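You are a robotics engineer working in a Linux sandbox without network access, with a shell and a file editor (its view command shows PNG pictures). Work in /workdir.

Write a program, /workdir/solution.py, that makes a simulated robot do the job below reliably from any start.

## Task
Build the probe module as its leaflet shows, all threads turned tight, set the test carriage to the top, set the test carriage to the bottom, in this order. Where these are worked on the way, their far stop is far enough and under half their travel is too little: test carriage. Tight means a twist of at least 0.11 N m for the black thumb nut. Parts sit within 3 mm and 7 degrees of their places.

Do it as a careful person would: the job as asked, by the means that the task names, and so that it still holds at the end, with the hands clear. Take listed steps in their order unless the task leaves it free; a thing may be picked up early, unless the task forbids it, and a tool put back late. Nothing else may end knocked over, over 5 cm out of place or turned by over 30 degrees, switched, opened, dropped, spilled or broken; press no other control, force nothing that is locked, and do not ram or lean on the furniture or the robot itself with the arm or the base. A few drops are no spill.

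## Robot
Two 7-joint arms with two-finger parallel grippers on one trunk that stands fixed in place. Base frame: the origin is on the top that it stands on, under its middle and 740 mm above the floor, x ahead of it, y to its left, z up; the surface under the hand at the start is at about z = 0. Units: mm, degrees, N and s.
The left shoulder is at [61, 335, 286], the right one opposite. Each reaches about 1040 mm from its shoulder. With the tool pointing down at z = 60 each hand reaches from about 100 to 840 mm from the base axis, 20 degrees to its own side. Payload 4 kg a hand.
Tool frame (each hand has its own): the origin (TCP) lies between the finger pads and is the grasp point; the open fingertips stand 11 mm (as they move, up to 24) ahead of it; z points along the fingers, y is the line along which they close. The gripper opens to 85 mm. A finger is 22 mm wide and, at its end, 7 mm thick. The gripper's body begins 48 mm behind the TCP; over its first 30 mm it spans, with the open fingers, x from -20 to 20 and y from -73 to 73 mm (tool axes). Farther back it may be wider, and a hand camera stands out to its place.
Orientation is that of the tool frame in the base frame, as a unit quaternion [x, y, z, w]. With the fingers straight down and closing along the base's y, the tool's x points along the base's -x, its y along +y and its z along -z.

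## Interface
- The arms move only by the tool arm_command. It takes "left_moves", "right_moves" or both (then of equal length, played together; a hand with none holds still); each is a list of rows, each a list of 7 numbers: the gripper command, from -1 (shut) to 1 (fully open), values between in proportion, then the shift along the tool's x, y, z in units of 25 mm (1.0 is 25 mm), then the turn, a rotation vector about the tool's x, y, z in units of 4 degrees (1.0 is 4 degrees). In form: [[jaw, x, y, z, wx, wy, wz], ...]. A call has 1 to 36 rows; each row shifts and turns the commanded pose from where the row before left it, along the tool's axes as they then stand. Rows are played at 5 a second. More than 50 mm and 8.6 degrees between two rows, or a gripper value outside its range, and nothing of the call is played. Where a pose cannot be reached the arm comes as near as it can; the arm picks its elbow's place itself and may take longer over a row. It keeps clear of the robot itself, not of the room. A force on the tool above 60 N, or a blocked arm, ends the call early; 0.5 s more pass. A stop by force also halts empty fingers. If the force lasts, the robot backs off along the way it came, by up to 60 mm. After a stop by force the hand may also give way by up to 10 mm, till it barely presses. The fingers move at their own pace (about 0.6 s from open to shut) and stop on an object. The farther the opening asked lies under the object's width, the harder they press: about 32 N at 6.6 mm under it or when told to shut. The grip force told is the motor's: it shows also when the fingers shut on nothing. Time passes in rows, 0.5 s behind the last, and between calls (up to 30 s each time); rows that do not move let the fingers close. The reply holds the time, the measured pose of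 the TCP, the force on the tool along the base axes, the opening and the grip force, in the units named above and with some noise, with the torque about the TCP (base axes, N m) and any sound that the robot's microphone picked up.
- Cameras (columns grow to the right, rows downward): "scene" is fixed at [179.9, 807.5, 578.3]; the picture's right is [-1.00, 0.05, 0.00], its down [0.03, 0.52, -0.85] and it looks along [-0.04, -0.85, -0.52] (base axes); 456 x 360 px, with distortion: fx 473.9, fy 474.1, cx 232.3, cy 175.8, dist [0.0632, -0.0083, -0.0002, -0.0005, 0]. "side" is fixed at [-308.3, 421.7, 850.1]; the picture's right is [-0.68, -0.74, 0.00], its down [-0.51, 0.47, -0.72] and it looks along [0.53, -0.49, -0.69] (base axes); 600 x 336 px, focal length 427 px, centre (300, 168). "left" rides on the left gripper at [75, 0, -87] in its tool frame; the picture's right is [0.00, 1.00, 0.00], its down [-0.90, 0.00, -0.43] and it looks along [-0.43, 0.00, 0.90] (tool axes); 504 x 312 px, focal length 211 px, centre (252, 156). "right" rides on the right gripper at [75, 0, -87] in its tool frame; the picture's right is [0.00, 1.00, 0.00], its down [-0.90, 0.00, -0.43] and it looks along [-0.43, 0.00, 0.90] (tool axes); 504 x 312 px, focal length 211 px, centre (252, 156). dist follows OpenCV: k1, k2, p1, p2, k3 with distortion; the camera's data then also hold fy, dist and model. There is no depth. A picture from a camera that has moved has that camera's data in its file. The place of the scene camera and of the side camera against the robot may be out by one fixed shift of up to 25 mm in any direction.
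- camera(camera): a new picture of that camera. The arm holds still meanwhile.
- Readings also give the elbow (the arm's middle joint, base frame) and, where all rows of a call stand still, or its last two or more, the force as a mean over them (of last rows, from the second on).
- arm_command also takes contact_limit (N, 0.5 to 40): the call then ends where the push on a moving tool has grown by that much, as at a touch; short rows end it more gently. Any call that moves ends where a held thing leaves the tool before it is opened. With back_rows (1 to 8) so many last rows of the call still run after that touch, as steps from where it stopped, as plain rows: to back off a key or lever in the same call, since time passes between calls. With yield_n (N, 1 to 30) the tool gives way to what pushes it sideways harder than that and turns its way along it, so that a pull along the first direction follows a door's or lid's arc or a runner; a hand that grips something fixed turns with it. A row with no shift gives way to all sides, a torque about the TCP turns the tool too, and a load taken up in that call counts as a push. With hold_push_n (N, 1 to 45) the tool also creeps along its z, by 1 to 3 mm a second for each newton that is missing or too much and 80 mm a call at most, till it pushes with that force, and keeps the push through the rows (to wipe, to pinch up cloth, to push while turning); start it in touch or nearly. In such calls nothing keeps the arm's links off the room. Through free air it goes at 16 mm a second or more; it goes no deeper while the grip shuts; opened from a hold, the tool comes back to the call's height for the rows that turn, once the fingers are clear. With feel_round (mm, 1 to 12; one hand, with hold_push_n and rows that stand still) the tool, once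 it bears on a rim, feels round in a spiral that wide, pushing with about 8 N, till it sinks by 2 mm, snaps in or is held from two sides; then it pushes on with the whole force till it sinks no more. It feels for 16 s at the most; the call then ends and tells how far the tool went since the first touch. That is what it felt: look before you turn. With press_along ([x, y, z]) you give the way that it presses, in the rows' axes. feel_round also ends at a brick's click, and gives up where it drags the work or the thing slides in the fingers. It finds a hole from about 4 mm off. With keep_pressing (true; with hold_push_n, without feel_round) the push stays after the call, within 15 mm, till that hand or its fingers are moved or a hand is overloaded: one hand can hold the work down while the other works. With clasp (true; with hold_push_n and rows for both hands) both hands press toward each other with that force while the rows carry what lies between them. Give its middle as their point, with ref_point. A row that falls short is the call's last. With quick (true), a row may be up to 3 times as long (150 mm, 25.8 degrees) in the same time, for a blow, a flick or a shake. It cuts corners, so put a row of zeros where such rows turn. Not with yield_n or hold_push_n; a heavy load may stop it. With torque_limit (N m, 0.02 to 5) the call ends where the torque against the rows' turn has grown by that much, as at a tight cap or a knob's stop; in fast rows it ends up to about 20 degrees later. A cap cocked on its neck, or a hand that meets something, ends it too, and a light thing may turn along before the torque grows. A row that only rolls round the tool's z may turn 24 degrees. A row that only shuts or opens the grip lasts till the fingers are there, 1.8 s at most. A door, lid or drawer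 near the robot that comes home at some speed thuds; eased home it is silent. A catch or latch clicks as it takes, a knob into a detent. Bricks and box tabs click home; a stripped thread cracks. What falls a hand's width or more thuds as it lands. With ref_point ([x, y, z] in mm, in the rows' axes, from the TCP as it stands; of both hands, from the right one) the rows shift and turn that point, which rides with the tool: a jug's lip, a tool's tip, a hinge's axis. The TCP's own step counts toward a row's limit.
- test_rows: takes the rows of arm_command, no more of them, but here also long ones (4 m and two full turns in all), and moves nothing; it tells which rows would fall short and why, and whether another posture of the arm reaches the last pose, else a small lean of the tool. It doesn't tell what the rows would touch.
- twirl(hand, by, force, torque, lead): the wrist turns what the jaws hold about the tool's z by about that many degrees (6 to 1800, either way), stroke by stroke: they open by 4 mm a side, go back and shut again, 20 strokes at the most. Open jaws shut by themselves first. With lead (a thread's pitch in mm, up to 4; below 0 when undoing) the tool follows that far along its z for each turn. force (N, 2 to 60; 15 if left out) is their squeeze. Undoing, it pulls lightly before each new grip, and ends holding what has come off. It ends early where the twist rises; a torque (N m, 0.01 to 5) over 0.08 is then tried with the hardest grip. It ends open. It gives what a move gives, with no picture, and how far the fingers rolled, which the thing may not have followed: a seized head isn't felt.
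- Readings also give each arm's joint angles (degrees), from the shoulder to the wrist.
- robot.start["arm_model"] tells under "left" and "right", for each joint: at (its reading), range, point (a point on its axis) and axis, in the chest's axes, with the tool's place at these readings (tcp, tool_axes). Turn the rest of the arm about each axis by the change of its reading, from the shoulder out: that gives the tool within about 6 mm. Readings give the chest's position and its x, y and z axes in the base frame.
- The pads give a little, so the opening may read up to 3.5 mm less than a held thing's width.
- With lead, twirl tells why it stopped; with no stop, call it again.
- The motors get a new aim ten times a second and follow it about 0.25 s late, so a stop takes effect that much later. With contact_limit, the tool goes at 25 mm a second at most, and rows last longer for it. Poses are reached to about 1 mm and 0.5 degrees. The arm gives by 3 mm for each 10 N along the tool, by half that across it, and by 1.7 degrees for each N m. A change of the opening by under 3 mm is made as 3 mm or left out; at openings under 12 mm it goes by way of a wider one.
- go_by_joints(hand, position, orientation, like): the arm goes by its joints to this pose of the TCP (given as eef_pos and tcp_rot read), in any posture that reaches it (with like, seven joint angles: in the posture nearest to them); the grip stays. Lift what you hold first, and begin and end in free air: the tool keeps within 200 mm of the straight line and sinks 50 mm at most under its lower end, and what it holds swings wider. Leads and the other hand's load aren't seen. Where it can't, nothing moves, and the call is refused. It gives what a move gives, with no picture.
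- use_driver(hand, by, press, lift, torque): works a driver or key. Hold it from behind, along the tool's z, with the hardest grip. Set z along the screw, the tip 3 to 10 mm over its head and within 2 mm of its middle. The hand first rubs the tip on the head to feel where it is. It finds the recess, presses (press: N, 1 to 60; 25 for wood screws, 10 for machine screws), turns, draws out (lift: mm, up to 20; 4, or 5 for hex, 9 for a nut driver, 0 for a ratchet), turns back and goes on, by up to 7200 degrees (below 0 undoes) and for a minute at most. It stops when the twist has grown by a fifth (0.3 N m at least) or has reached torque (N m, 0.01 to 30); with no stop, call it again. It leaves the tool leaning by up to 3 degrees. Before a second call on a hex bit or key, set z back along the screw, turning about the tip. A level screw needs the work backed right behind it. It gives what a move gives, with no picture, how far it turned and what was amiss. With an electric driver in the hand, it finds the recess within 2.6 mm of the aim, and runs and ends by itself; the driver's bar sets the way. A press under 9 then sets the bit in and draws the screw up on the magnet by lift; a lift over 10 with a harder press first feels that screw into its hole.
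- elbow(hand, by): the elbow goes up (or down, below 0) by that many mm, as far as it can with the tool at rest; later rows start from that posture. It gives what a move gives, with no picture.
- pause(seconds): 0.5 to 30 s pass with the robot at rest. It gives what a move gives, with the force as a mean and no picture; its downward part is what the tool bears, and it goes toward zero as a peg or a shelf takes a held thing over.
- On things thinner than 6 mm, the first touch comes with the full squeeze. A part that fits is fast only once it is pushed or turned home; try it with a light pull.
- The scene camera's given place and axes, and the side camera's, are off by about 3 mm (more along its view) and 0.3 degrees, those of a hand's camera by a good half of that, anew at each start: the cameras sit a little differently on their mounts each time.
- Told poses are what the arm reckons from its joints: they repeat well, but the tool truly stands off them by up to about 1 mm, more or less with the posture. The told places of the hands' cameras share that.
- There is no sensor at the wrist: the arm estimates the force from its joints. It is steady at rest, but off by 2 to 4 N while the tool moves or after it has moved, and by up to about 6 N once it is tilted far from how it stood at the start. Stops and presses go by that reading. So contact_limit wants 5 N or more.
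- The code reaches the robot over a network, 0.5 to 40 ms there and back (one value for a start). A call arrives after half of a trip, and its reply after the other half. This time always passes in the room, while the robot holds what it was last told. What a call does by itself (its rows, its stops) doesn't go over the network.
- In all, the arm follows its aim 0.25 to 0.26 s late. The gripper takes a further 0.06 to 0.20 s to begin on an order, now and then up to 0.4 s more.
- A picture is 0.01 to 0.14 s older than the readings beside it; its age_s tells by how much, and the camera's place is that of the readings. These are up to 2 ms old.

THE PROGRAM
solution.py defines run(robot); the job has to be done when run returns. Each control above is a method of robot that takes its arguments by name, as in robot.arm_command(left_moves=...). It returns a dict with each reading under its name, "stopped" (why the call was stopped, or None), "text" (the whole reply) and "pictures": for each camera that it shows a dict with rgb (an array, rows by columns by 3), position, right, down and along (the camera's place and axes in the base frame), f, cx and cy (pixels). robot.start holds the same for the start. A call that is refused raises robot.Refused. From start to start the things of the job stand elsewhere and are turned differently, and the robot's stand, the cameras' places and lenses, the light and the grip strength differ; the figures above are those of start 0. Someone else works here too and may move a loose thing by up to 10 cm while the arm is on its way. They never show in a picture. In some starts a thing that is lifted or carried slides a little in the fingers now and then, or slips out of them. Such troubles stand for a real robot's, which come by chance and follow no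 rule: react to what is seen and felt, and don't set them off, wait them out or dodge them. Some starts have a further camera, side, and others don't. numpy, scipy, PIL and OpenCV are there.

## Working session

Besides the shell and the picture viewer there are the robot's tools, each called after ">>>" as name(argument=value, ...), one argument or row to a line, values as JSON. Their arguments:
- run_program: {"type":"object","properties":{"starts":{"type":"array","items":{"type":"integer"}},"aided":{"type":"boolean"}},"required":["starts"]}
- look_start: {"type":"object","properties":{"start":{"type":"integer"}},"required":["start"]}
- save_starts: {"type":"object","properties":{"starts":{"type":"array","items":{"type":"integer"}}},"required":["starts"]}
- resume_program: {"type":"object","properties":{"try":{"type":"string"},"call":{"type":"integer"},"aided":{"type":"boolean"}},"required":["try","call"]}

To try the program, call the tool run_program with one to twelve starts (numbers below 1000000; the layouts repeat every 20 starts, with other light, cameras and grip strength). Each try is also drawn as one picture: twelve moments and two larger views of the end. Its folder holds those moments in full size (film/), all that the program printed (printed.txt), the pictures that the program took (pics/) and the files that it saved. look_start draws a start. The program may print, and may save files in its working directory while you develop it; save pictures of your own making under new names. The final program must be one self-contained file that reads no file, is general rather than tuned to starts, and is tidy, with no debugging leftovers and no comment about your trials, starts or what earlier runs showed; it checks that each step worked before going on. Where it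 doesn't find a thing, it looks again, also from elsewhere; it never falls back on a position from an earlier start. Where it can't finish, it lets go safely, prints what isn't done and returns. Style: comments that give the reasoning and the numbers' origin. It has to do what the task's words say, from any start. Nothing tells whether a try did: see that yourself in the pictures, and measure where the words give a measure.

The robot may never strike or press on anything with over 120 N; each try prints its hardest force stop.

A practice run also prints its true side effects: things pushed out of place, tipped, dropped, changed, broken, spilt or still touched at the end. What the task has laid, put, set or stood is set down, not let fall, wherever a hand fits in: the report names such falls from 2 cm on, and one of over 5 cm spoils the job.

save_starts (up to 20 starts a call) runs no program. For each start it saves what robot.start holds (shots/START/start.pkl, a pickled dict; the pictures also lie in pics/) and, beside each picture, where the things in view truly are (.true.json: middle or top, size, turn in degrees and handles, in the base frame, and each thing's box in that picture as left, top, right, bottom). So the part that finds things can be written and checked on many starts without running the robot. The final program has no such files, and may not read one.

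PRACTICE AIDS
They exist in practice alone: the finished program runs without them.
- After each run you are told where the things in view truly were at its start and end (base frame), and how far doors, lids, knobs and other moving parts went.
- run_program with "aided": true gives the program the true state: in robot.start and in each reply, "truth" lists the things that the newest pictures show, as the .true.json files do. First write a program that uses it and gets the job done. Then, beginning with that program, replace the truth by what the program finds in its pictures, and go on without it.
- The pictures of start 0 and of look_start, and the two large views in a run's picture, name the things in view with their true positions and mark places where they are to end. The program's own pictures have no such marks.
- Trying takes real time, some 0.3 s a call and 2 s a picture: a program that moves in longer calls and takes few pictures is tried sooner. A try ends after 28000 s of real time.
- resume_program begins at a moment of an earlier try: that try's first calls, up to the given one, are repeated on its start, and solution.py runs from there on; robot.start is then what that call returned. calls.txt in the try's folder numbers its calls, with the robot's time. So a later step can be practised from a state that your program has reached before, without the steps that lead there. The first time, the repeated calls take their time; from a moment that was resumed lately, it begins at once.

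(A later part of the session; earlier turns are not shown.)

```bash
cd /workdir; cat dev/job.py
```

```text
# ----------------------------------------------------------------------------- ways to take hold

def grasps(part, tipped, lows, pitches, asides):
    """Tool poses that pinch a part so that it can be put down resting `tipped`, each with a cost.

    The fingertips are then at one of the heights `lows`; `asides` shift them across the part.
    """
    kind, body = part.kind, part.shape.solids[0]
    frame = part.pose @ resting(kind, tipped).inverse    # rides with the part, and is level once it rests so
    centre = resting(kind, tipped) @ body.centre
    axis = part.pose @ (body.centre + np.arange(0.25 - body.half[2], body.half[2], 0.5)[:, None] * UP)
    t = fingertip(width(kind))
    corners = np.array([[11, 0, t], [-11, 0, t]])
    floor = (part.pose @ part.shape.skin)[:, 2].min()
    for yaw in np.arange(0, 360.0, min(kind.period, 180) or 15):
        for pitch in pitches:
            R = pointing(yaw, float(pitch))
            lean = angle(frame.R @ R[:, 2], -UP)
            if lean > 66 or abs((frame.R @ R)[2, 1]) > 0.15:
                continue
            for low in lows:
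                for aside in asides:
                    p = centre - (t - 10) * R[:, 2] + aside * turn(UP, yaw) @ X
                    p[2] = low - (corners @ R.T)[:, 2].min()
                    tool = frame @ Pose(p, R)
                    tool = tool.shifted(max(0, floor + 1.8 - (tool @ corners)[:, 2].min()) * UP)
                    x, _, z = (tool.inverse @ axis).T
                    held = 0.5 * ((np.abs(x) < 9.5) & (z < t - 1)).sum()    # mm of its length that lie between the pads
                    if held > 4:
                        yield tool, lean / 5 + abs(aside) / 2 + max(0, 7 - held) + abs(low - lows[0]) / 4


def back(pose, by):
    return pose @ Pose([0, 0, -by])


# ----------------------------------------------------------------------------- the job

HOVER = STUD_TOP + 14    # the height of a part's underside while it is lined up over the plate
RAISED = 65.0    # the carriage is lifted by this much to get at what lies under it: less than half its travel


class Job:
    def __init__(self, robot):
        if DBG.job: self.__dict__ = DBG.job; return  #dbg
        robot = Spy(robot)  #dbg
        self.link = Link(robot)
        DBG.link = self.link  #dbg
        self.arms = [Arm(self.link, name) for name in ("left", "right")]
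        self.bench = Bench([Thing(MAST, Pose())] + [Thing(ARM_FOOT, Pose(arm.chain.shoulder)) for arm in self.arms])
        self.random = np.random.default_rng(0)

    # ---- getting about

    def other(self, arm):
        return self.arms[arm is self.arms[0]]

    def park(self, arm, things):
        if np.abs(arm.joints - PARKED)[:6].max() > 2:
            travel(arm, PARKED, things + self.other(arm).as_things())
        arm.busy = False

    def begin(self, plan, things=None):
        """Takes an arm to the first pose of a plan, with the other one out of its way."""
        arm, things = plan.arm, things or self.bench.things()
        self.park(self.other(arm), things)
        arm.busy = True
        if not arm.part and arm.asked > plan.opening + 20:
            arm.set_opening(plan.opening)
        travel(arm, plan.posture, things + self.other(arm).as_things())
        if not arm.part:
            arm.asked = plan.opening
        arm.slide(plan.route[0])

    @staticmethod
    def is_at(plan):
        return plan.arm.busy and np.abs(plan.posture - plan.arm.joints).max() < 12

    def back_off(self, arm):
        """Leaves the work straight up or back along the fingers, whichever is the freer."""
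        arm.aim, things = arm.pose, self.bench.things()
        ways = [arm.aim.way_to(goal, 10, 8) for goal in (arm.aim.shifted(90 * UP), back(arm.aim, 90))]
        if gaps(arm, arm.joints, things)[0] < SPARE:
            arm.slide(max(ways, key=lambda way: np.minimum(hand_gaps(arm.hand, way, things), 5).sum())[-1], pace=(15, 8))

    # ---- looking

    def survey(self):
        """Looks the whole bench over from above the height of anything on it."""
        # Nothing is known yet, so the hands stay high and the elbows within 110 mm outside the shoulders.
        unknown = [box(100, 900, -600, 700, 0, 290), box(-400, 900, -600, self.arms[1].chain.shoulder[1] - 110, 0, 1200)]
        things = self.bench.fixed + [Thing(Shape([solid], 400), Pose()) for solid in unknown]
        views = [arm.look() for arm in self.arms]
        for arm in self.arms:
            if arm.pose.p[2] < 345:
                arm.slide(arm.pose.shifted((345 - arm.pose.p[2]) * UP))
        for shift in (0, 80):
            for arm in self.arms:
                for x, y, yaw in ((220, 250, -90), (420, 250, -90), (420, 20, -90), (220, 20, -90), (300, 130, 0)):
                    pose = Pose([x + shift, arm.side * (y + shift), 335], pointing(arm.side * yaw))
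                    if plan := cheapest([Option(0, [pose], 85)], [arm], things):
                        self.begin(plan, things)
                        views.append(arm.look())
            if self.bench.find_stand(views):
                return self.bench.update(views, REACHED)
        raise Trouble("the test stand was not found")

    def inspect(self, spot, sought=None):
        """Looks at a spot on the bench from somewhere that shows the ground about it; from elsewhere each time."""
        things = self.bench.things()
        ground = lattice([-20, 0, 20], [-20, 0, 20], [8]) + [*spot[:2], 0]
        ground = ground[np.min([thing.distance(ground) for thing in self.bench.steady], 0) > 3]
        options = []
        for yaw, pitch, distance in lattice(np.arange(0, 360, 30), [0, 20, 40], [240, 280]) if len(ground) else ():
            # The spot is to show 12 degrees above the picture's middle, clear of the fingers.
            R = pointing(yaw, pitch)
            camera = ground.mean(0) - distance * pointing(yaw, pitch + 13)[:, 2]
            hidden = 1 - in_sight(camera, ground, self.bench.steady).mean()
            tool = Pose(camera - R @ self.arms[0].nominal.p, R)
            options.append(Option(25 * hidden + pitch / 20 + self.random.uniform(0, 2), [tool], 60))
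        if plan := cheapest(options, self.arms, things):
            note('INSPECT',np.round(spot),plan.arm.name,round(plan.route[0].yaw),round(180-plan.route[0].tilt),round(plan.cost,1))  #dbg
            self.begin(plan)
            self.bench.update([plan.arm.look()], square(spot, 170), sought)

    def locate(self, kind):
        """A likely sighting of a kind. Hints are followed up first; then the bench is searched, from the hand outward."""
        bench = self.bench
        for again in (False, True):
            hand = max(self.arms, key=lambda arm: arm.busy).pose.p * [1, 1, 0]
            spots = sorted(lattice(np.arange(110, 600, 200), np.arange(-330, 400, 170), [0]), key=lambda spot: np.linalg.norm(spot - hand))
            spots = [*bench.stand @ np.array([[-35.0, 0, 0], [45, 0, 0]]), *spots]
            followed = []
            while spots:
                hints = sorted((part for part in bench.sightings if part.kind is kind), key=lambda part: -part.score)
                if bench.best(kind) and bench.best(kind).score > LIKELY:
                    return bench.best(kind)
                hints = [part.middle for part in hints if sum(np.linalg.norm(part.middle - spot) < 25 for spot in followed) < 2]
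                if hints and len(followed) < 12:
                    followed.append(hints[0])
                    self.inspect(hints[0], kind)
                else:
                    self.inspect(spots.pop(0), kind)
            if not again and bench.raised < 10:
                self.move_carriage(RAISED)
        raise Lost(f"the {kind.name} was not found")

    # ---- taking a part

    def place_options(self, kind, grip, x):
        """Ways to bring a part that is held like this home: a pose to look from, one above the seat, and the seat."""
        for yaw in np.arange(0, 360.0, kind.period or 7.5):
            home = self.bench.carriage.pose @ Pose([x, 0, kind.seat], turn(UP, yaw)) @ grip.inverse
            above = home.shifted((HOVER - kind.seat) * UP)
            route = [above.shifted(((35 if x < 10 else -30) - x) * self.bench.stand.R[:, 0]), above, home]
            if kind is not NUT:
                yield Option(abs(wrap(home.yaw - self.bench.stand.yaw, 180)) / 30, route, round(width(kind)) + 7)
                continue
            # A nut needs room for the strokes that turn it, too, with 15 degrees to spare at their end.
            tight = home.shifted((NUT_TIGHT - kind.seat) * UP)
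            for stroke_, cost in ((180, 0), (120, 4)):
                yield Option(cost, route + [tight.turned(a) for a in np.linspace(0, stroke_ + 15, 6)[1:]], 30)

    def plan_place(self, arm, kind, grip, x, things):
        return cheapest(self.place_options(kind, grip, x), [arm], things)

    def plan_aside(self, arm, kind, grip, tipped, things):
        """A way to stand a part that is held like this on a free spot between the robot and the stand's sides."""
        if kind is BOARD:
            homes = [holder.pose @ grip.inverse for holder in things if holder.shape is HOLDER.shape]
            return cheapest([Option(0, [down.shifted(90 * UP), down], 46) for down in homes], [arm], things)
        spots = self.bench.stand @ lattice(np.arange(-160, 41, 40), np.arange(-200, 181, 40), [0])
        spots = spots[spots[:, 0] > 140]
        room = np.min([thing.distance(spots + z * UP) for thing in things for z in (10, 45)], 0) - kind.shape.radius
        merit = np.linalg.norm(spots - arm.pose.p * [1, 1, 0], axis=1) / 100 + np.maximum(70 - room, 0) / 8
        options = []
        for i in [i for i in np.argsort(merit)[:8] if room[i] > 25]:
            for yaw in np.arange(0, 360.0, 30):
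                down = Pose(spots[i], turn(UP, yaw)) @ resting(kind, tipped) @ grip.inverse
                options.append(Option(merit[i], [down.shifted(90 * UP), down], min(round(width(kind)) + 14, 85)))
        return cheapest(options, [arm], things)

    def plan_pick(self, part, x):
        """How to take a part, and how it is to rest if it must be put down for a better grip first (else None)."""
        kind, things = part.kind, self.bench.things(part)
        rise = (17 if kind is BOARD and part.pose.tilt < 20 else 2) * UP    # the board has to come out of its slot

        def attempt(tipped, ways, onward):
            options = [Option(cost + extra, [back(tool, 120), back(tool, 50), tool], min(round(width(kind)) + room, 85))
                       for tool, cost in ways for room, extra in ((14, 0), (7, 3))]
            known = {}

            def further(arm, plan):
                grip = plan.route[-1].inverse @ part.pose
                skin = part.pose @ part.shape.skin
                shown = max(in_sight(tool @ arm.mount.p, skin, things).mean() for tool in plan.route[:2])
                way_out = along([tool.shifted(rise) @ grip for tool in plan.route[::-1]])
                room = clearance(part.shape, way_out, things)
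                if shown < 0.6 or room.min() < min(room[0], 2) - 1:
                    return np.inf
                # Grips that differ by a turn of the part that leaves it the same are put down in the same way.
                rested = resting(kind, tipped) @ grip.inverse
                heading = wrap(rested.yaw, kind.period or 1) if not tipped else rested.yaw
                key = (arm, round(heading / 20), *np.round(grip.p), *np.round(grip.z, 1))
                if key not in known:
                    known[key] = onward(arm, grip)
                return 6 * (1 - shown) + known[key].cost / 2 if known[key] else np.inf

            return cheapest(options, self.arms, things, further)

        if self.bench.raised < 10:
            # A nut is turned about the tool's axis, so it is held straight and in the middle.
            pitches, asides = ([0], [0]) if kind is NUT else (range(-45, 46, 15) if kind.period > 90 else range(-30, 31, 15), (0, -4, 4))
            ways = grasps(part, 0, (kind.low, kind.low + 2.5, kind.low + 8), pitches, asides)
            if plan := attempt(0, ways, lambda arm, grip: self.plan_place(arm, kind, grip, x, things)):
                return plan, None
        tipped = 90 if part.pose.tilt > 160 else 0
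        lows = sorted({max(1.8, kind.low + by) for by in (8, 0, -8, -16)}, key=lambda low: abs(low - kind.low))
        ways = grasps(part, tipped, lows, (0, 15, 30, 35, 45, -15, -30, -45, -55, -60, -65), (0, -6, 6))
        return attempt(tipped, ways, lambda arm, grip: self.plan_aside(arm, kind, grip, tipped, things)), tipped

    def fetch(self, kind, x):
        """Ends with a part of this kind in a hand, held so that it can be brought home; gives that arm."""
        bench, seen, stuck = self.bench, [], 0
        for _ in range(16):
            part = self.locate(kind)
            plan, tipped = self.plan_pick(part, x)
            note('PLAN',kind.name,part.middle.round(1),round(part.pose.tilt),round(part.pose.yaw),round(part.score,2),*((plan.arm.name,'yaw',round(plan.route[-1].yaw),'lean',round(180-plan.route[-1].tilt),'open',plan.opening,'cost',round(plan.cost,1),'tipped',tipped,plan.posture.round()) if plan else ['none']),true(kind.name,part.middle))  #dbg
            if not plan:
                stuck += 1
                if stuck == 2 and bench.raised < 10 and bench.carriage.distance(part.middle) < 90:
                    self.move_carriage(RAISED)
                self.inspect(part.middle, kind)
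                seen = []
            elif not (seen and self.is_at(plan)):
                self.begin(plan)
                seen = [plan.arm.look()]
                bench.update(seen, square(part.middle, 120), kind)
            else:
                taken, seen = self.pick(part, plan, seen), []
                if taken and tipped is None:
                    return plan.arm
                if taken:
                    self.set_aside(plan.arm, tipped)
                    if bench.raised > 10:
                        self.move_carriage(0)
        raise Trouble(f"the {kind.name} could not be taken")

    def pick(self, part, plan, views):
        """Takes a part after a second look from nearer; tells whether it is in the hand."""
        arm, bench, kind = plan.arm, self.bench, part.kind
        far, near, tool = plan.route
        others, grip = bench.things(part), tool.inverse @ part.pose
        arm.asked = plan.opening
        arm.slide(far, near)
        views = views + [arm.look()]
        there = bench.confirm(part, views)
        tool = part.pose @ grip.inverse
        if not there or hand_gaps(arm.hand, [tool], others)[0] < -0.5:
            bench.update(views[-1:], square(part.middle, 120), kind)
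            arm.slide(far)
            return False
        arm.slide(back(tool, 45))
        if arm.feel_to((tool, 5)) and np.linalg.norm(arm.pose.p - tool.p) > 2.5:
            raise Trouble(f"the fingers met something on their way to the {kind.name}")
< truncated lines 268-337 >
...ge to views from this posture; they share the arm's small errors, which so drop out."""
        bench = self.bench
        before = bench.carriage.pose  #dbg
        bench.move_carriage(refine(bench.carriage, views, bench.things(bench.carriage), [1.1, 1.1, 0.7, 0.01, 0.01, 0.2], search=1.6))
        note('  stand',(bench.carriage.pose.p-before.p).round(1),bench.carriage.pose.p.round(1),round(bench.carriage.pose.yaw,2),match(bench.carriage,views,bench.things(bench.carriage))[0].round(2))  #dbg

    def insert(self, arm, home):
        """Lowers the load toward its seat, feeling for the way in where it catches; tells whether it got there."""
        kind = arm.part.kind
        mouth = kind.mouth - kind.seat

        def excess():
            return arm.pose.p[2] - home.p[2]

        def up(by):
            return Pose([*arm.aim.p[:2], home.p[2] + by], home.R)

        arm.feel_to((up(mouth + 3), 5), (up(mouth - 3), 1.5), (up(2), 4), (up(-2), 1.2))
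        note('  insert',(arm.pose.p-home.p).round(1),arm.force)  #dbg
        slack = 5 if kind is WHEEL else 2.2
        if excess() > slack:
            # A chamfer often takes it in by itself.
            arm.press(7, rows=10)
            note('  nudge',(arm.pose.p-home.p).round(1),arm.force)  #dbg
        for _ in range(2):
            if excess() > slack:
                arm.press(9, rows=3, feel_round=2 if kind is BOARD else 4)
                note('  feel',(arm.pose.p-home.p).round(1),arm.force)  #dbg
                arm.ease()
        # The pads hold a little over 20 N by friction.
        arm.press(min(kind.push, 15))
        note('  press',(arm.pose.p-home.p).round(1),arm.force)  #dbg
        # The board also goes all the way down beside its slot, 4.9 mm off.
        return excess() < slack and np.linalg.norm((arm.pose.p - home.p)[:2]) < (2.5 if kind is BOARD else 6)

    def place(self, arm, x):
        """Brings the load home; tells whether it is there."""
        bench, kind = self.bench, arm.part.kind
        for _ in range(3):
            plan = self.plan_place(arm, kind, arm.grip, x, bench.things())
            if not plan:
                break
            note('PLACE',kind.name,'yaw',round(plan.route[2].yaw),'cost',round(plan.cost,1),plan.posture.round())  #dbg
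            self.begin(plan)
            views = [self.see_load(arm)]
            arm.slide(plan.route[1])
            views.append(self.see_load(arm))
            before = bench.carriage.pose
            self.sight_stand(views)
            _, above, home, *strokes = [bench.carriage.pose @ before.inverse @ pose for pose in plan.route]
            arm.slide(above)
            if not self.insert(arm, home):
                arm.ease()
                arm.slide(Pose([*arm.pose.p[:2], above.p[2]], above.R), pace=(10, 8))
                continue
            part = self.let_go(arm, plan.opening)
            part.pose = bench.carriage.pose @ Pose([x, 0, kind.seat], (bench.carriage.pose.inverse @ home @ arm.grip).R)
            bench.seated.append(part)
            if kind is NUT:
                self.tighten(arm, part, round(wrap(home.yaw - strokes[-1].yaw - 180) + 180) - 15)
            arm.slide(Pose([*arm.pose.p[:2], above.p[2]], arm.aim.R), pace=(15, 8))
            if kind.push > 15:
                self.press_home(part, 2)
            return self.check(part)
        self.set_aside(arm)
        return False

    def press_home(self, part, excess):
        """Pushes a part the last of its way with the shut fingertips."""
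        top = part.pose @ (part.shape.skin[:, 2].max() * UP)
        options = []
        for yaw in np.arange(0, 360.0, 15):
            touch = Pose(top + (fingertip(0) + 1) * UP, pointing(yaw))
            options.append(Option(0, [touch.shifted(max(HOVER - top[2], excess + 15) * UP), touch], 0))
        plan = cheapest(options, self.arms, self.bench.things(part))
        if not plan:
            raise Trouble(f"the fingers cannot get at the {part.kind.name}")
        arm, (above, touch) = plan.arm, plan.route
        self.begin(plan)
        arm.set_opening(0)
        arm.slide(touch.shifted((excess + 8) * UP), pace=(20, 8))
        arm.feel_to((touch.shifted(-3 * UP), 1.5))
        note('  touch',(arm.pose.p-touch.p).round(1),arm.force)  #dbg
        arm.press(max(part.kind.push, 20), rows=8)
        note('  pressed',(arm.pose.p-touch.p).round(1),arm.force)  #dbg
        arm.slide(above, pace=(15, 8))

    def excess(self, part):
        """Looks at a part on the plate from the side: by how many mm does it stand too high? None if it is not there."""
        bench, options = self.bench, []
        spot, mount = part.middle, self.arms[0].nominal
        for bearing, yaw, pitch in lattice([-120, -105, -90, -75, -60, 60, 75, 90, 105, 120], np.arange(0, 360, 30), [0, 25]):
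            # From 45 degrees above, a millimetre of height makes most of a pixel.
            eye, R = spot + 150 * (bench.stand.R @ turn(UP, bearing) @ X + UP), pointing(yaw, pitch)
            right, down, depth = (spot - eye) @ R @ mount.R
            if abs(right) < 0.9 * depth and -0.5 * depth < down < 0.15 * depth:
                best = 115 if part.kind is BOARD else 90    # from right beside it, the board would be seen edge-on
                options.append(Option(abs(abs(bearing) - best) / 10 + self.random.uniform(0, 1), [Pose(eye - R @ mount.p, R)], 36))
        plan = cheapest(options, self.arms, bench.things())
        if not plan:
            raise Trouble(f"there is no view of the {part.kind.name}")
        self.begin(plan)
        view = plan.arm.look()
        others = bench.things(part)
        # One view leaves the distance open, but that is the same for the part as for the plate.
        carriage = refine(bench.carriage, [view], bench.things(bench.carriage), [1.1, 1.1, 0.3, 0.01, 0.01, 0.1], search=1.6)
        seen = Thing(part.shape, carriage @ bench.carriage.pose.inverse @ part.pose)
        shifts = lattice([-0.7, 0, 0.7], [0], np.arange(-2.5, 24, 0.5))
        # Upright edges tell nothing of the height, so each edge counts by how far it moves when the part is raised.
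        edges = view.outline(seen, others)
        weights = np.abs((unit(view.project(edges.points + UP) - edges.pixels) * edges.normals).sum(1))
        scores = view.agreement(edges, shifts) @ weights / max(weights.sum(), 15) if len(weights) else np.zeros(len(shifts))
        keep('check',dict(call=DBG.calls,kind=part.kind.name,pose=(seen.pose.p,seen.pose.R),camera=(view.camera.p,view.camera.R)))  #dbg
        # Rings along a part, such as the spring's coils, repeat; the seat is given the benefit of the doubt.
        best = (scores * np.where(shifts[:, 2] < 2, 1, 0.85)).argmax()
        seen.pose = seen.pose.shifted(shifts[best])
        score = scores[best] * (0.3 + 0.7 * paint_share(seen, [Cues(view, bench.steady)], others))
        note('CHECK',part.kind.name,shifts[best],round(scores[best],2),round(score,2),'else',shifts[(scores*(shifts[:,2]>2.9)).argmax()],(scores*(shifts[:,2]>2.9)).max().round(2),(carriage.p-bench.carriage.pose.p).round(1),plan.arm.name,round(plan.route[0].yaw),part.middle.round(1),true(part.kind.name,part.middle))  #dbg
        return shifts[best, 2] if score > HINT else None

    def check(self, part):
        """Tells whether a part that has been put in sits in its place; one that stands proud is pressed down first."""
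        excess = self.excess(part)
        if excess is None or excess > 2:
            excess = self.excess(part)
        if excess is not None and excess > 2 and part.kind is not NUT:
            self.press_home(part, excess)
            excess = self.excess(part)
        if excess is not None and excess <= 2:
            return True
        self.bench.seated.remove(part)
        if excess is not None:
            part.pose, part.score = part.pose.shifted(excess * UP), SURE
            self.bench.sightings.append(part)
        return False

    def tighten(self, arm, nut, stroke_):
        """Screws down the nut that stands between the open fingers."""
        start, tight = arm.aim, 0
        lowest = start.p[2] + NUT_TIGHT - NUT.seat - 1

        def roll(by, step):
            return [arm.aim.turned(a) for a in np.linspace(0, by, int(abs(by) / step) + 2)[1:]]

        # Six turns take it down to the cover; three more allow for the thread's start.
        for _ in range(9 * 360 // stroke_):
            lead = THREAD_PITCH if arm.pose.p[2] > lowest else 0
            stopped = arm.call("twirl", hand=arm.name, by=stroke_, lead=lead, torque=0.2)
            note('  twirl',(arm.pose.p-start.p).round(1),round(arm.pose.yaw),arm.opening,arm.force)  #dbg
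            arm.asked = 29.0
            arm.play(roll(-(wrap(start.yaw - arm.pose.yaw - 150) + 150), 23), rest=0)
            arm.play([Pose([*start.p[:2], max(arm.pose.p[2], lowest)], start.R)])
            tight = tight + 1 if stopped and "twist" in stopped else 0
            if tight == 2:
                break
        else:
            raise Trouble("the thumb nut does not come tight")
        # The wrist's feel for twist is rough. The pads slip on the knurl at about twice the twist that is asked for.
        arm.set_opening(0)
        arm.play(roll(100, 8), torque_limit=0.35)
        note('  last stroke',round(wrap(start.yaw-arm.pose.yaw)),arm.opening)  #dbg
        arm.set_opening(29)
        nut.pose = nut.pose.shifted((NUT_TIGHT - NUT.seat) * UP)

    # ---- the carriage

    def move_carriage(self, *heights):
        """Takes the carriage by its handle to each of these heights in turn; it is eased against the stops at the ends."""
        bench = self.bench
        riding = [bench.carriage] + bench.seated
        still = bench.things(*riding)
        bare = Thing(Shape(CARRIAGE.solids[:-1], 2.5), bench.carriage.pose)
        options = []
        for yaw, lean, outward in lattice([90, -90], [10, 20, 30, 45], [0, 7, 14]):
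            # The fingers close across the handle, and lean away from the module.
            R = bench.stand.R @ pointing(yaw, lean * np.sign(yaw))
            tool = Pose(bench.carriage.pose @ (HANDLE - outward * Y) - (fingertip(15) - 9) * R[:, 2], R)
            ends = [tool.shifted((height - bench.raised) * UP) for height in (max(heights), heights[-1])]
            route = [back(tool, 110), back(tool, 50), tool, *ends, back(ends[-1], 110)]
            for opening in (32, 24):
                gap = clearance(gripper(opening), along(route[:3]), [bare] + bench.seated).min()
                if gap > 2:
                    options.append(Option(lean / 15 + outward / 4 + max(0, 10 - gap) + (opening < 30), route, opening))
        plan = cheapest(options, self.arms, still)
        if not plan:
            raise Trouble("there is no way to the carriage's handle")
        arm, before = plan.arm, bench.carriage.pose
        note('CARRIAGE',heights,arm.name,round(plan.route[2].yaw),round(180-plan.route[2].tilt),(before.inverse@plan.route[2]).p.round(1),plan.opening,round(plan.cost,1),plan.posture.round())  #dbg
        self.begin(plan)
        views = [arm.look()]
        arm.slide(plan.route[1])
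        self.sight_stand(views + [arm.look()])
        tool = bench.carriage.pose @ before.inverse @ plan.route[2]
        arm.slide(back(tool, 30))
        if arm.feel_to((tool, 5)) and np.linalg.norm(arm.pose.p - tool.p) > 3:
            raise Trouble("the fingers met something on their way to the handle")
        arm.set_opening(0)
        note('  shut',arm.opening,(arm.pose.p-tool.p).round(1),arm.force)  #dbg
        reached = []
        if 11 < arm.opening < 18:
            below = arm.pose.p[2] - bench.raised
            for height in heights:
                way = np.sign(height - bench.raised)
                goal = Pose([*tool.p[:2], below + height], tool.R)
                legs = [(goal.shifted(-8 * way * UP), 5), (goal.shifted(12 * way * UP), 2)] if height in (0, TRAVEL) else [(goal, 5)]
                touched = arm.feel_to(*legs, limit=15)
                self.link.call("pause", seconds=1.0)
                bench.move_carriage(bench.carriage.pose.shifted((arm.pose.p[2] - below - bench.raised) * UP))
                note('  moved',round(bench.raised,1),touched,arm.force,arm.opening)  #dbg
                arm.look(); note('  truth',true('carriage'))  #dbg
                reached.append(abs(bench.raised - height) < 3)
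            arm.play([arm.pose])
        arm.set_opening(plan.opening)
        arm.slide(back(arm.aim, 50), pace=(15, 8))
        views = [arm.look()]
        arm.slide(back(arm.aim, 60))
        self.sight_stand(views + [arm.look()])
        note('  truth',true('carriage'))  #dbg
        if not (reached and all(reached) and abs(bench.raised - heights[-1]) < 3):
            raise Trouble("the carriage did not go where it should")

    # ---- the whole

    def recover(self):
        """After trouble: gets the hands clear and empty."""
        for arm in self.arms:
            if arm.part and arm.opening < width(arm.part.kind) - 5:
                arm.part = None
            if arm.busy:
                if not arm.part and arm.asked == 0:
                    arm.set_opening(min(arm.opening + 10, 85))
                self.back_off(arm)
            if arm.part:
                self.set_aside(arm)

    def persist(self, step):
        """Tries a step till it tells that it has worked, up to five times."""
        why = None
        for _ in range(5):
            try:
                if why:
                    self.recover()
                if step() is not False:
                    return
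                why = "it did not end up in its place"
            except Lost:
                raise
            except Trouble as trouble:
                why = str(trouble)
                if isinstance(trouble, Dropped):
                    for arm in self.arms:
                        arm.part = None
            note('TROUBLE',why); DBG.troubles+=1  #dbg
            if DBG.troubles>MAX_TROUBLES: raise Lost('practice: '+why)  #dbg
        raise Trouble(why)

    def finish(self):
        self.recover()
        for arm in self.arms:
            if self.bench.stand:
                self.park(arm, self.bench.things())


def run(robot):
    resumed = restore(robot)  #dbg
    job = Job(robot)
    steps = [("finding the things", job.survey)]
    steps += [(f"the {kind.name}", lambda kind=kind, x=x: job.place(job.fetch(kind, x), x)) for kind, x in STEPS]
    steps += [("the carriage's run to the top and the bottom", lambda: job.move_carriage(TRAVEL, 0))]
    if resumed: steps = steps[-resumed[1]:]  #dbg
    try:
        while steps:
            save(job,len(steps))  #dbg
            job.persist(steps[0][1])
            steps.pop(0)
    except Trouble as trouble:
        print(f"Stopped, because {trouble}. Not done: {', '.join(name for name, _ in steps)}.")
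    try:
        job.persist(job.finish)
    except Trouble as trouble:
        print(f"The hands are not clear, because {trouble}.")
    note('END',len(steps))  #dbg
```

```bash
cd /workdir; sed -n 262,342p dev/job.py
```

```text
            bench.update(views[-1:], square(part.middle, 120), kind)
            arm.slide(far)
            return False
        arm.slide(back(tool, 45))
        if arm.feel_to((tool, 5)) and np.linalg.norm(arm.pose.p - tool.p) > 2.5:
            raise Trouble(f"the fingers met something on their way to the {kind.name}")
        # Shutting centres the part between the fingers.
        grip.p[[0, 2]] = (arm.pose.inverse @ part.pose).p[[0, 2]]
        arm.set_opening(0)
        note('  shut',arm.opening,arm.reading('gripper_force'),(arm.pose.p-tool.p).round(1),arm.force)  #dbg
        bench.sightings = [other for other in bench.sightings if not other.overlaps(part)]
        if not -4 < arm.opening - width(kind) < 2.5:
            arm.set_opening(min(max(plan.opening, arm.opening + 8), 85))
            arm.slide(near, far, pace=(15, 8))
            return False
        arm.part, arm.grip = part, grip
        # The part still stands on the bench, so its height is known, and one view tells where it is across the pads.
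        view = arm.look()
        self.see_load(arm,View({'rgb':view.rgb,'f':view.f,'cx':view.centre[0]+.5,'cy':view.centre[1]+.5},view.camera,view.own),view.tool)  #dbg
        seen = refine(Thing(part.shape, view.tool @ grip), [view], others, [2, 0.2, 0.01, 0.01, 0.01, 0.01], view.tool.R, 2.4)
        arm.grip = view.tool.inverse @ seen
        note('  grip',(arm.grip.p-grip.p).round(1))  #dbg
        rise = (17 if kind is BOARD else 2) * UP
        arm.slide(tool.shifted(rise), near.shifted(rise), pace=(8, 8))
        arm.slide(far.shifted(rise))
        self.see_load(arm)  #dbg
        return True

    def see_load(self, arm, v=None, t=None):
        """A view past the load, after checking that it is still there."""
        view = v or arm.look()
        if v: view.tool = t  #dbg
        load = Thing(arm.part.shape, view.tool @ arm.grip)
        out = []  #dbg
        for sp in ([3,.3,.01,.01,.01,.01],[3,.3,3,.01,4,.01]):  #dbg
            p = refine(load,[view],[],sp,view.tool.R); d = view.tool.inverse @ p  #dbg
            out += [(d.p-arm.grip.p).round(1),Rotation.from_matrix(d.R@arm.grip.R.T).as_rotvec(degrees=True)[1].round(1),match(Thing(load.shape,p),[view])[0].round(2)]  #dbg
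        note('  in hand',match(load,[view])[0].round(2),*out,'w',arm.opening,'true',[((np.array(t[0])-load.middle)@view.tool.R,t[1]) for t in true(arm.part.kind.name,load.middle)])  #dbg
        keep('hand',dict(call=DBG.calls,kind=arm.part.kind.name,grip=(arm.grip.p,arm.grip.R),tool=(view.tool.p,view.tool.R),camera=(view.camera.p,view.camera.R),opening=arm.opening,true=true(arm.part.kind.name,load.middle)))  #dbg
        if arm.opening < width(arm.part.kind) - 5:
            raise Dropped(f"the {arm.part.kind.name} is no longer in the hand")
        view.own.append(load)
        return view

    # ---- putting a part down

    def let_go(self, arm, opening):
        part, arm.part = arm.part, None
        part.pose = arm.pose @ arm.grip
        arm.ease()
        arm.set_opening(opening)
        return part

    def set_aside(self, arm, tipped=0):
        """Stands the load on a free spot of the bench."""
        kind = arm.part.kind
        for looked in range(4):
            plan = self.plan_aside(arm, kind, arm.grip, tipped, self.bench.things())
            if not plan:
                break
            above, down = plan.route
            note('ASIDE',down.p.round(),round(down.yaw),round(180-down.tilt),plan.posture.round())  #dbg
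            if looked and self.is_at(plan):
                arm.slide(above, down.shifted(15 * UP), pace=(20, 8))
                arm.feel_to((down.shifted(3 * UP), 4), (down.shifted(-6 * UP), 1), limit=5)
                note('  down',(arm.pose.p-down.p).round(1),arm.force)  #dbg
                part = self.let_go(arm, plan.opening)
                part.pose, part.score = down @ arm.grip, SURE + 0.1
                self.bench.sightings.append(part)
                return arm.slide(down.shifted(30 * UP), above, pace=(15, 8))
            self.begin(plan)
            self.bench.update([self.see_load(arm)], square((down @ arm.grip).p, 120))
        raise Trouble(f"there is no free spot for the {kind.name}")

    def sight_stand(self, views):
        """Fits the carriage to views from this posture; they share the arm's small errors, which so drop out."""
        bench = self.bench
        before = bench.carriage.pose  #dbg
        bench.move_carriage(refine(bench.carriage, views, bench.things(bench.carriage), [1.1, 1.1, 0.7, 0.01, 0.01, 0.2], search=1.6))
        note('  stand',(bench.carriage.pose.p-before.p).round(1),bench.carriage.pose.p.round(1),round(bench.carriage.pose.yaw,2),match(bench.carriage,views,bench.things(bench.carriage))[0].round(2))  #dbg
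```

```bash
cd /workdir; cat dev/arm.py dev/dbg.py dev/head.py dev/build.py dev/ed.py
```

```text
# ----------------------------------------------------------------------------- the arms

GIVE = 0.3    # mm that the arm gives for each newton along the tool


class Trouble(Exception):
    """A step did not go as planned."""


class Dropped(Trouble):
    """The hand has lost what it held."""


class Lost(Trouble):
    """A part is nowhere to be seen, so trying again is no use."""


class Link:
    """The robot and its latest readings."""

    def __init__(self, robot):
        self.robot, self.start, self.readings = robot, robot.start, robot.start

    def call(self, control, **arguments):
        try:
            self.readings = getattr(self.robot, control)(**arguments)
        except self.robot.Refused as refusal:
            raise Trouble(f"{control} was refused: {refusal}") from None
        return self.readings["stopped"]


class Arm:
    """One arm with its hand and camera."""

    FAST = (45, 8)    # mm and degrees a row, just under the controller's limit

    def __init__(self, link, name):
        self.link, self.name = link, name
        start = link.start
        self.chain = Chain(start["arm_model"][name], np.array(start["chest position"], float))
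        self.side = np.sign(self.chain.shoulder[1])
        self.asked = 85.0    # the opening last asked for
        self.part = self.grip = None    # what the hand holds, and its pose in the tool frame
        self.busy = False    # whether it is out over the bench
        self.aim = self.pose    # the pose last commanded, which rows count from
        picture = start["pictures"][name]
        self.nominal = self.pose.inverse @ self.told(picture)
        self.mount = camera_mount([picture], self.nominal)

    def reading(self, what):
        return np.array(self.link.readings[f"{self.name}_{what}"], float)

    @property
    def pose(self):
        return Pose(self.reading("eef_pos"), Rotation.from_quat(self.reading("tcp_rot")).as_matrix())

    @property
    def joints(self):
        return self.reading("joint angles")

    @property
    def force(self):
        return self.reading("wrist_force")

    @property
    def opening(self):
        return float(self.reading("gripper_width"))

    @property
    def hand(self):
        return gripper(int(np.clip(round(self.opening), 0, 85)))

    @staticmethod
    def told(picture):
        axes = np.array([picture["right"], picture["down"], picture["along"]]).T
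        return Pose(picture["position"], Rotation.from_matrix(axes).as_matrix())

    @property
    def load(self):
        """What the hand holds, in the tool frame."""
        return self.part and Thing(self.part.shape, self.grip)

    def look(self):
        picture = self.link.robot.camera(camera=self.name)["pictures"][self.name]
        tool = self.told(picture) @ self.nominal.inverse
        view = View(picture, tool @ self.mount, [Thing(self.hand, tool)])
        view.tool = tool
        return view

    def play(self, poses, rest=1, **options):
        """One row to each pose, then rows that stand still, so that the readings after them are settled."""
        jaw, rows = self.asked / 42.5 - 1, []
        for pose in poses:
            step = self.aim.inverse @ pose
            twist = Rotation.from_matrix(step.R).as_rotvec(degrees=True)
            rows.append([jaw, *(step.p / 25).round(6).tolist(), *(twist / 4).round(6).tolist()])
            self.aim = pose
        rows += [[jaw, 0, 0, 0, 0, 0, 0]] * rest
        for first in range(0, len(rows), 36):
            stopped = self.call("arm_command", **{f"{self.name}_moves": rows[first:first + 36]}, **options)
            if stopped:
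                return stopped
        return None

    def call(self, control, **arguments):
        stopped = self.link.call(control, **arguments)
        if stopped or control == "twirl":
            self.aim = self.pose
        if stopped and self.part and "left the tool" in stopped:
            raise Dropped(f"the {self.part.kind.name} slipped out of the fingers")
        return stopped

    def slide(self, *stations, pace=FAST):
        """Goes straight from station to station through free air."""
        for _ in range(2):
            poses = [self.aim]
            for station in stations:
                poses += poses[-1].way_to(station, *pace)
            stopped = self.play(poses[1:])
            if stopped:
                raise Trouble(f"the {self.name} arm was stopped: {stopped}")
            if np.linalg.norm(self.pose.p - self.aim.p) < 2:
                return
            # After a push, the pose that rows count from is not exactly known; in free air it is the measured one.
            note('   resync',(self.pose.p-self.aim.p).round(1))  #dbg
            self.aim, stations = self.pose, stations[-1:]
        if np.linalg.norm(self.pose.p - stations[-1].p) > 5:
            raise Trouble(f"the {self.name} arm fell short")

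    def feel_to(self, *legs, limit=8):
        """Goes along legs (a pose, and mm a row to there) till it touches something; tells whether it did."""
        poses = [self.aim]
        for station, step in legs:
            poses += poses[-1].way_to(station, step, 8)
        return bool(self.play(poses[1:], contact_limit=limit))

    def press(self, force, rows=5, **options):
        """Pushes straight down with this force."""
        if self.pose.tilt < 178:
            options["press_along"] = (-UP @ self.aim.R).tolist()
        self.play([], rest=rows, hold_push_n=force, **options)
        self.aim = self.pose.shifted(-GIVE * max(self.force[2], 0) * UP)

    def ease(self):
        """Takes all strain off, so that the hand does not spring when it opens: it is told to be where it is."""
        before = self.pose, self.force  #dbg
        self.go(self.pose, self.joints)
        self.play([])
        note('  ease',(self.pose.p-before[0].p).round(1),before[1],self.force)  #dbg

    def go(self, pose, posture):
        stopped = self.call("go_by_joints", hand=self.name, position=pose.p.tolist(),
                            orientation=Rotation.from_matrix(pose.R).as_quat().tolist(), like=posture.tolist())
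        if stopped:
            raise Trouble(f"the {self.name} arm was stopped: {stopped}")
        self.aim = pose

    def swing(self, goal):
        """Goes to a posture by the joints; a long way in pieces, since the tool may not leave the straight line by much."""
        postures = np.linspace(self.joints, goal, int(np.abs(goal - self.joints)[:6].max() / 70) + 2)[1:]
        for posture, p, R in zip(postures, *self.chain.forward(postures)[:2]):
            self.go(Pose(p, R), posture)

    def set_opening(self, opening):
        self.asked = float(opening)
        return self.play([], rest=2)

    def limbs(self, postures):
        """Balls of about LIMB mm along the upper arm, the forearm and the wrist, for each posture."""
        tcp, tool, points, _ = self.chain.forward(postures)
        corners = [points[:, 1], points[:, 3], points[:, 5], tcp - 190 * tool[:, :, 2]]
        shares = [np.linspace(0.4, 1, 6), np.linspace(0.15, 1, 7), np.linspace(0.25, 1, 4)]
        return np.concatenate([a[:, None] + t[:, None] * (b - a)[:, None] for a, b, t in zip(corners, corners[1:], shares)], 1)

    def as_things(self):
        """The arm as it stands, for the other one to keep clear of."""
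        balls = self.limbs(self.joints)[0]
        limbs = Shape([rod(50, z - 45, z + 45, at=(x, y)) for x, y, z in balls], 100)
        return [Thing(limbs, Pose()), Thing(self.hand, self.pose)]


# ----------------------------------------------------------------------------- planning moves

LIMB = np.repeat([50.0, 46.0, 40.0], [6, 7, 4])
SPARE = 15.0
PARKED = np.array([0.0, -10, 0, 65, 0, 105, 140])    # high up before the shoulder, clear of the other arm's work
SWIVELS = np.arange(-75.0, 76, 15)    # of the elbow about the line from shoulder to wrist; 0 is elbow up


def limb_gaps(arm, postures, things):
    balls = arm.limbs(postures)
    gap = balls[..., 2].copy()
    for thing in things:
        if thing.shape.radius > 40:
            gap = np.minimum(gap, thing.distance(balls))
    return (gap - LIMB).min(1)


def reach(arm, routes, things, start=None):
    """For each route (a list of tool poses), the posture to begin it in, and a cost in seconds; inf where there is none.

    Rows keep the elbow near its swivel, so a route is checked with one swivel throughout.
    """
    count, stations = len(routes), len(routes[0])
    p = np.repeat([pose.p for route in routes for pose in route], len(SWIVELS), 0)
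    R = np.repeat([pose.R for route in routes for pose in route], len(SWIVELS), 0)
    q, error = arm.chain.postures(p, R, np.tile(SWIVELS, count * stations))
    slack = np.minimum(q - arm.chain.range[:, 0], arm.chain.range[:, 1] - q).min(1)
    good = (error < 2) & (slack > 4) & (q[:, 3] > 20)
    gap = np.zeros(len(q))
    if good.any():
        gap[good] = limb_gaps(arm, q[good], things)
    strain = np.where(good & (gap > 8), 0.4 * np.maximum(15 - slack, 0) + 0.15 * np.maximum(30 - gap, 0), np.inf)
    q = q.reshape(count, stations, len(SWIVELS), 7)
    cost = strain.reshape(q.shape[:3]).max(1) + np.abs(SWIVELS) / 30
    cost[(np.abs(np.diff(q, axis=1)) > 50).any((1, 3))] = np.inf
    cost += np.abs(q[:, 0] - (arm.joints if start is None else start)).max(-1) / 40
    best = cost.argmin(1)
    return q[np.arange(count), 0, best], cost[np.arange(count), best]


def hand_gaps(shape, poses, things, load=None, floor=0.0):
    """The gap between the hand (and a `load` in its frame) and the floor or the nearest thing, at each tool pose."""
    gap = np.minimum(clearance(shape, poses, things), [(pose @ shape.skin)[:, 2].min() - floor for pose in poses])
    if load:
        gap = np.minimum(gap, hand_gaps(load.shape, [pose @ load.pose for pose in poses], things, floor=floor))
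    return gap


def gaps(arm, postures, things):
    """The gap between the arm, with its hand and load, and the nearest thing, in each posture."""
    tools = [Pose(p, R) for p, R in zip(*arm.chain.forward(postures)[:2])]
    # Loose things are up to 61 mm high and may have been moved anywhere, so the hand travels above them all.
    return np.minimum(hand_gaps(arm.hand, tools, things, arm.load, floor=52), limb_gaps(arm, postures, things))


def way_is_clear(arm, a, b, things):
    """Whether the arm passes from one posture to another, all joints moving evenly, with SPARE mm to spare."""
    postures = np.linspace(a, b, int(np.abs(b - a).max() / 3) + 3)
    gap, height = gaps(arm, postures, things), arm.chain.forward(postures)[0][:, 2]
    # An end that is nearer than that to something is left or reached without coming nearer still.
    steps = 0.5 * np.arange(len(gap))
    wanted = np.minimum(SPARE, np.minimum(gap[0] + steps, gap[-1] + steps[::-1]) - 1)
    return bool((gap >= wanted).all() and height.min() > min(height[0], height[-1]) - 40)


def travel(arm, goal, things):
    """Takes the arm to a posture: directly, or else by the shortest clear way through postures scattered above the line."""
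    start = arm.joints
    if not way_is_clear(arm, start, goal, things):
        random = np.random.default_rng(0)
        seeds = start + np.clip(random.uniform(-0.5, 1.5, (60, 1)), 0, 1) * (goal - start)
        tcp, tool = arm.chain.forward(seeds)[:2]
        shifts = random.uniform([-150, -150, 40], [100, 150, 280], (60, 3)) * random.uniform(0.3, 1, (60, 1))
        spares, _ = arm.chain.settle(seeds, tcp + shifts, tool, rounds=8)
        spares = np.vstack([spares, PARKED, [*PARKED[:6], start[6]], [*PARKED[:6], goal[6]]])
        spares = np.clip(spares, arm.chain.range[:, 0] + 4, arm.chain.range[:, 1] - 4)
        nodes = np.vstack([start, goal, spares[gaps(arm, spares, things) > SPARE + 1]])
        # A stop on the way takes as long as 25 degrees of swing.
        lengths = cdist(nodes, nodes, "chebyshev") + 0.2 * cdist(nodes, nodes) + 25
        lengths[0, 1] = lengths[1, 0] = np.inf
        clear = lru_cache(None)(lambda i, j: way_is_clear(arm, nodes[i], nodes[j], things))
        while True:
            before = dijkstra(lengths, indices=1, return_predecessors=True)[1]
            if before[0] < 0:
                raise Trouble(f"there is no clear way for the {arm.name} arm")
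            way = [0]
            while way[-1] != 1:
                way.append(before[way[-1]])
            blocked = next(((i, j) for i, j in zip(way, way[1:]) if not clear(i, j)), None)
            if not blocked:
                break
            lengths[blocked] = lengths[blocked[::-1]] = np.inf
        for i in way[1:-1]:
            arm.swing(nodes[i])
    arm.swing(goal)



# A way of doing something: its cost in seconds, the tool poses that it passes, and the opening of the fingers meanwhile.
Option = namedtuple("Option", "cost route opening")
Plan = namedtuple("Plan", "cost route opening arm posture")
TIGHT = 0.8    # the least gap that the hand may be planned to pass with


def along(route):
    return route[:1] + [pose for a, b in zip(route, route[1:]) for pose in a.way_to(b, 15, 10)]


def cheapest(options, arms, things, further=lambda arm, option: 0.0):
    """The cheapest option that one of the arms can follow with its hand clear, or None; `further` tells further costs."""
    best = None
    options = sorted(options, key=lambda option: option.cost)
    for first in range(0, len(options), 48):
        # Any move costs 2 s or more, so dearer options than that cannot win any more.
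        batch = [option for option in options[first:first + 48] if (not best or option.cost + 2 < best.cost)
                 and hand_gaps(gripper(option.opening), option.route[-1:], things)[0] > TIGHT]
        plans = []
        for arm in arms if batch else ():
            postures, costs = reach(arm, [option.route for option in batch], things)
            plans += [Plan(option.cost + cost + 3 * (not arm.busy), option.route, option.opening, arm, posture)
                      for option, posture, cost in zip(batch, postures, costs) if np.isfinite(cost)]
        for plan in sorted(plans, key=lambda plan: plan.cost):
            if best and plan.cost >= best.cost:
                break
            poses = along(plan.route)
            gap = hand_gaps(gripper(plan.opening), poses, things)
            if gap.min() > TIGHT and gap[0] > 8:
                closeness = np.interp(clearance(gripper(plan.opening), poses, things).min(), [0, 3, 7], [12, 3, 0])
                cost = plan.cost + closeness + further(plan.arm, plan)
                if cost < (best.cost if best else np.inf):
                    best = plan._replace(cost=cost)
    return best
import time as _time
np.set_printoptions(precision=2,suppress=True,linewidth=200)
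class DBG: link=None; truth=[]; t0=_time.process_time(); calls=0
def note(*a):
    with open('log.txt','a') as f: print(f"[{DBG.link.readings['time'] if DBG.link else 0:6.1f} {_time.process_time()-DBG.t0:4.0f} #{DBG.calls}]",*a,file=f)
def true(word,near=None):
    T=[t for t in DBG.truth if word.split()[-1] in t['name'] and t.get('centre') is not None]
    if near is not None: T=sorted(T,key=lambda t:np.linalg.norm(np.subtract(t['centre'],near)))[:1]
    return [(t['centre'],t.get('tilt'),t.get('yaw'),t.get('now')) for t in T]
def brief(r): return ' | '.join(l for l in r['text'].splitlines() if not l.startswith(('left_','right_','chest','time','left joint','right joint')))[:260]
class Spy:
    def __init__(s,robot): s.robot=robot; s.start=robot.start; s.Refused=robot.Refused
    def __getattr__(s,name):
        def f(**k):
            try: r=getattr(s.robot,name)(**k)
            except s.Refused as e: note('  REFUSED',name,e); raise
            DBG.calls+=1
            if DBG.calls>MAX_CALLS: raise SystemExit('practice: too many calls')
            if name=='camera': T=r.get('truth',[]); DBG.truth=T['things'] if isinstance(T,dict) else T
            elif brief(r) not in('','taken'): note('   >',name,brief(r))
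            return r
        return f
import pickle as _pickle
RESUME=None
MAX_TROUBLES=1; MAX_CALLS=800; DBG.troubles=0
DBG.job=None
def keep(name,d):
    with open(name+'.pkl','ab') as f: _pickle.dump(d,f)
def _named():
    G=globals(); N={k:v for k,v in G.items() if isinstance(v,(Shape,Kind,type)) and k not in('Rotation','cached_property')}
    N.update({k+'.shape':v.shape for k,v in G.items() if isinstance(v,Kind)}); N['link']=DBG.link; return N
def save(job,left):
    ids={id(v):k for k,v in _named().items()}
    class P(_pickle.Pickler):
        def persistent_id(s,o): return ids.get(id(o))
    try:
        with open(f'state_{DBG.calls}.pkl','wb') as f: P(f,0).dump((job.__dict__,left,DBG.calls))
    except Exception as e: note('nosave',e)
    note('STEP',left)
def restore(robot):
    if not RESUME: return None
    DBG.link=Link(Spy(robot)); N=_named()
    class U(_pickle.Unpickler):
        def persistent_load(s,k): return N[k]
    DBG.job,left,DBG.calls=U(open(RESUME,'rb')).load()
    return DBG.job,left
"""Builds the probe module on its test stand, then runs the test carriage to the top and to the bottom."""

from collections import namedtuple
from functools import cached_property, lru_cache

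import cv2
import numpy as np
from scipy.sparse.csgraph import dijkstra
from scipy.spatial.distance import cdist
from scipy.spatial.transform import Rotation

import sys,re
args=sys.argv[1:]; final='final' in args; res=[a for a in args if a.endswith('.pkl')]; mods=[a for a in args if a!='final' and a not in res] or ['job']
src=''.join(open(f'/workdir/dev/{m}.py').read() for m in ['head']+([] if final else ['dbg'])+['geom','chain','models','see','find','arm']+mods)
if final: src=''.join(l for l in src.splitlines(True) if not l.rstrip().endswith('#dbg'))
if res: src=src.replace('RESUME=None',f'RESUME="/workdir/{res[0]}"')
open('/workdir/solution.py','w').write(src); compile(src,'s','exec'); print(len(src.splitlines()),'lines')
def sub(f,a,b,n=1):
    f='/workdir/dev/'+f+'.py'; s=open(f).read(); assert s.count(a)>=1,(f,a); assert n==0 or s.count(a)==1,('many',a); open(f,'w').write(s.replace(a,b))
```

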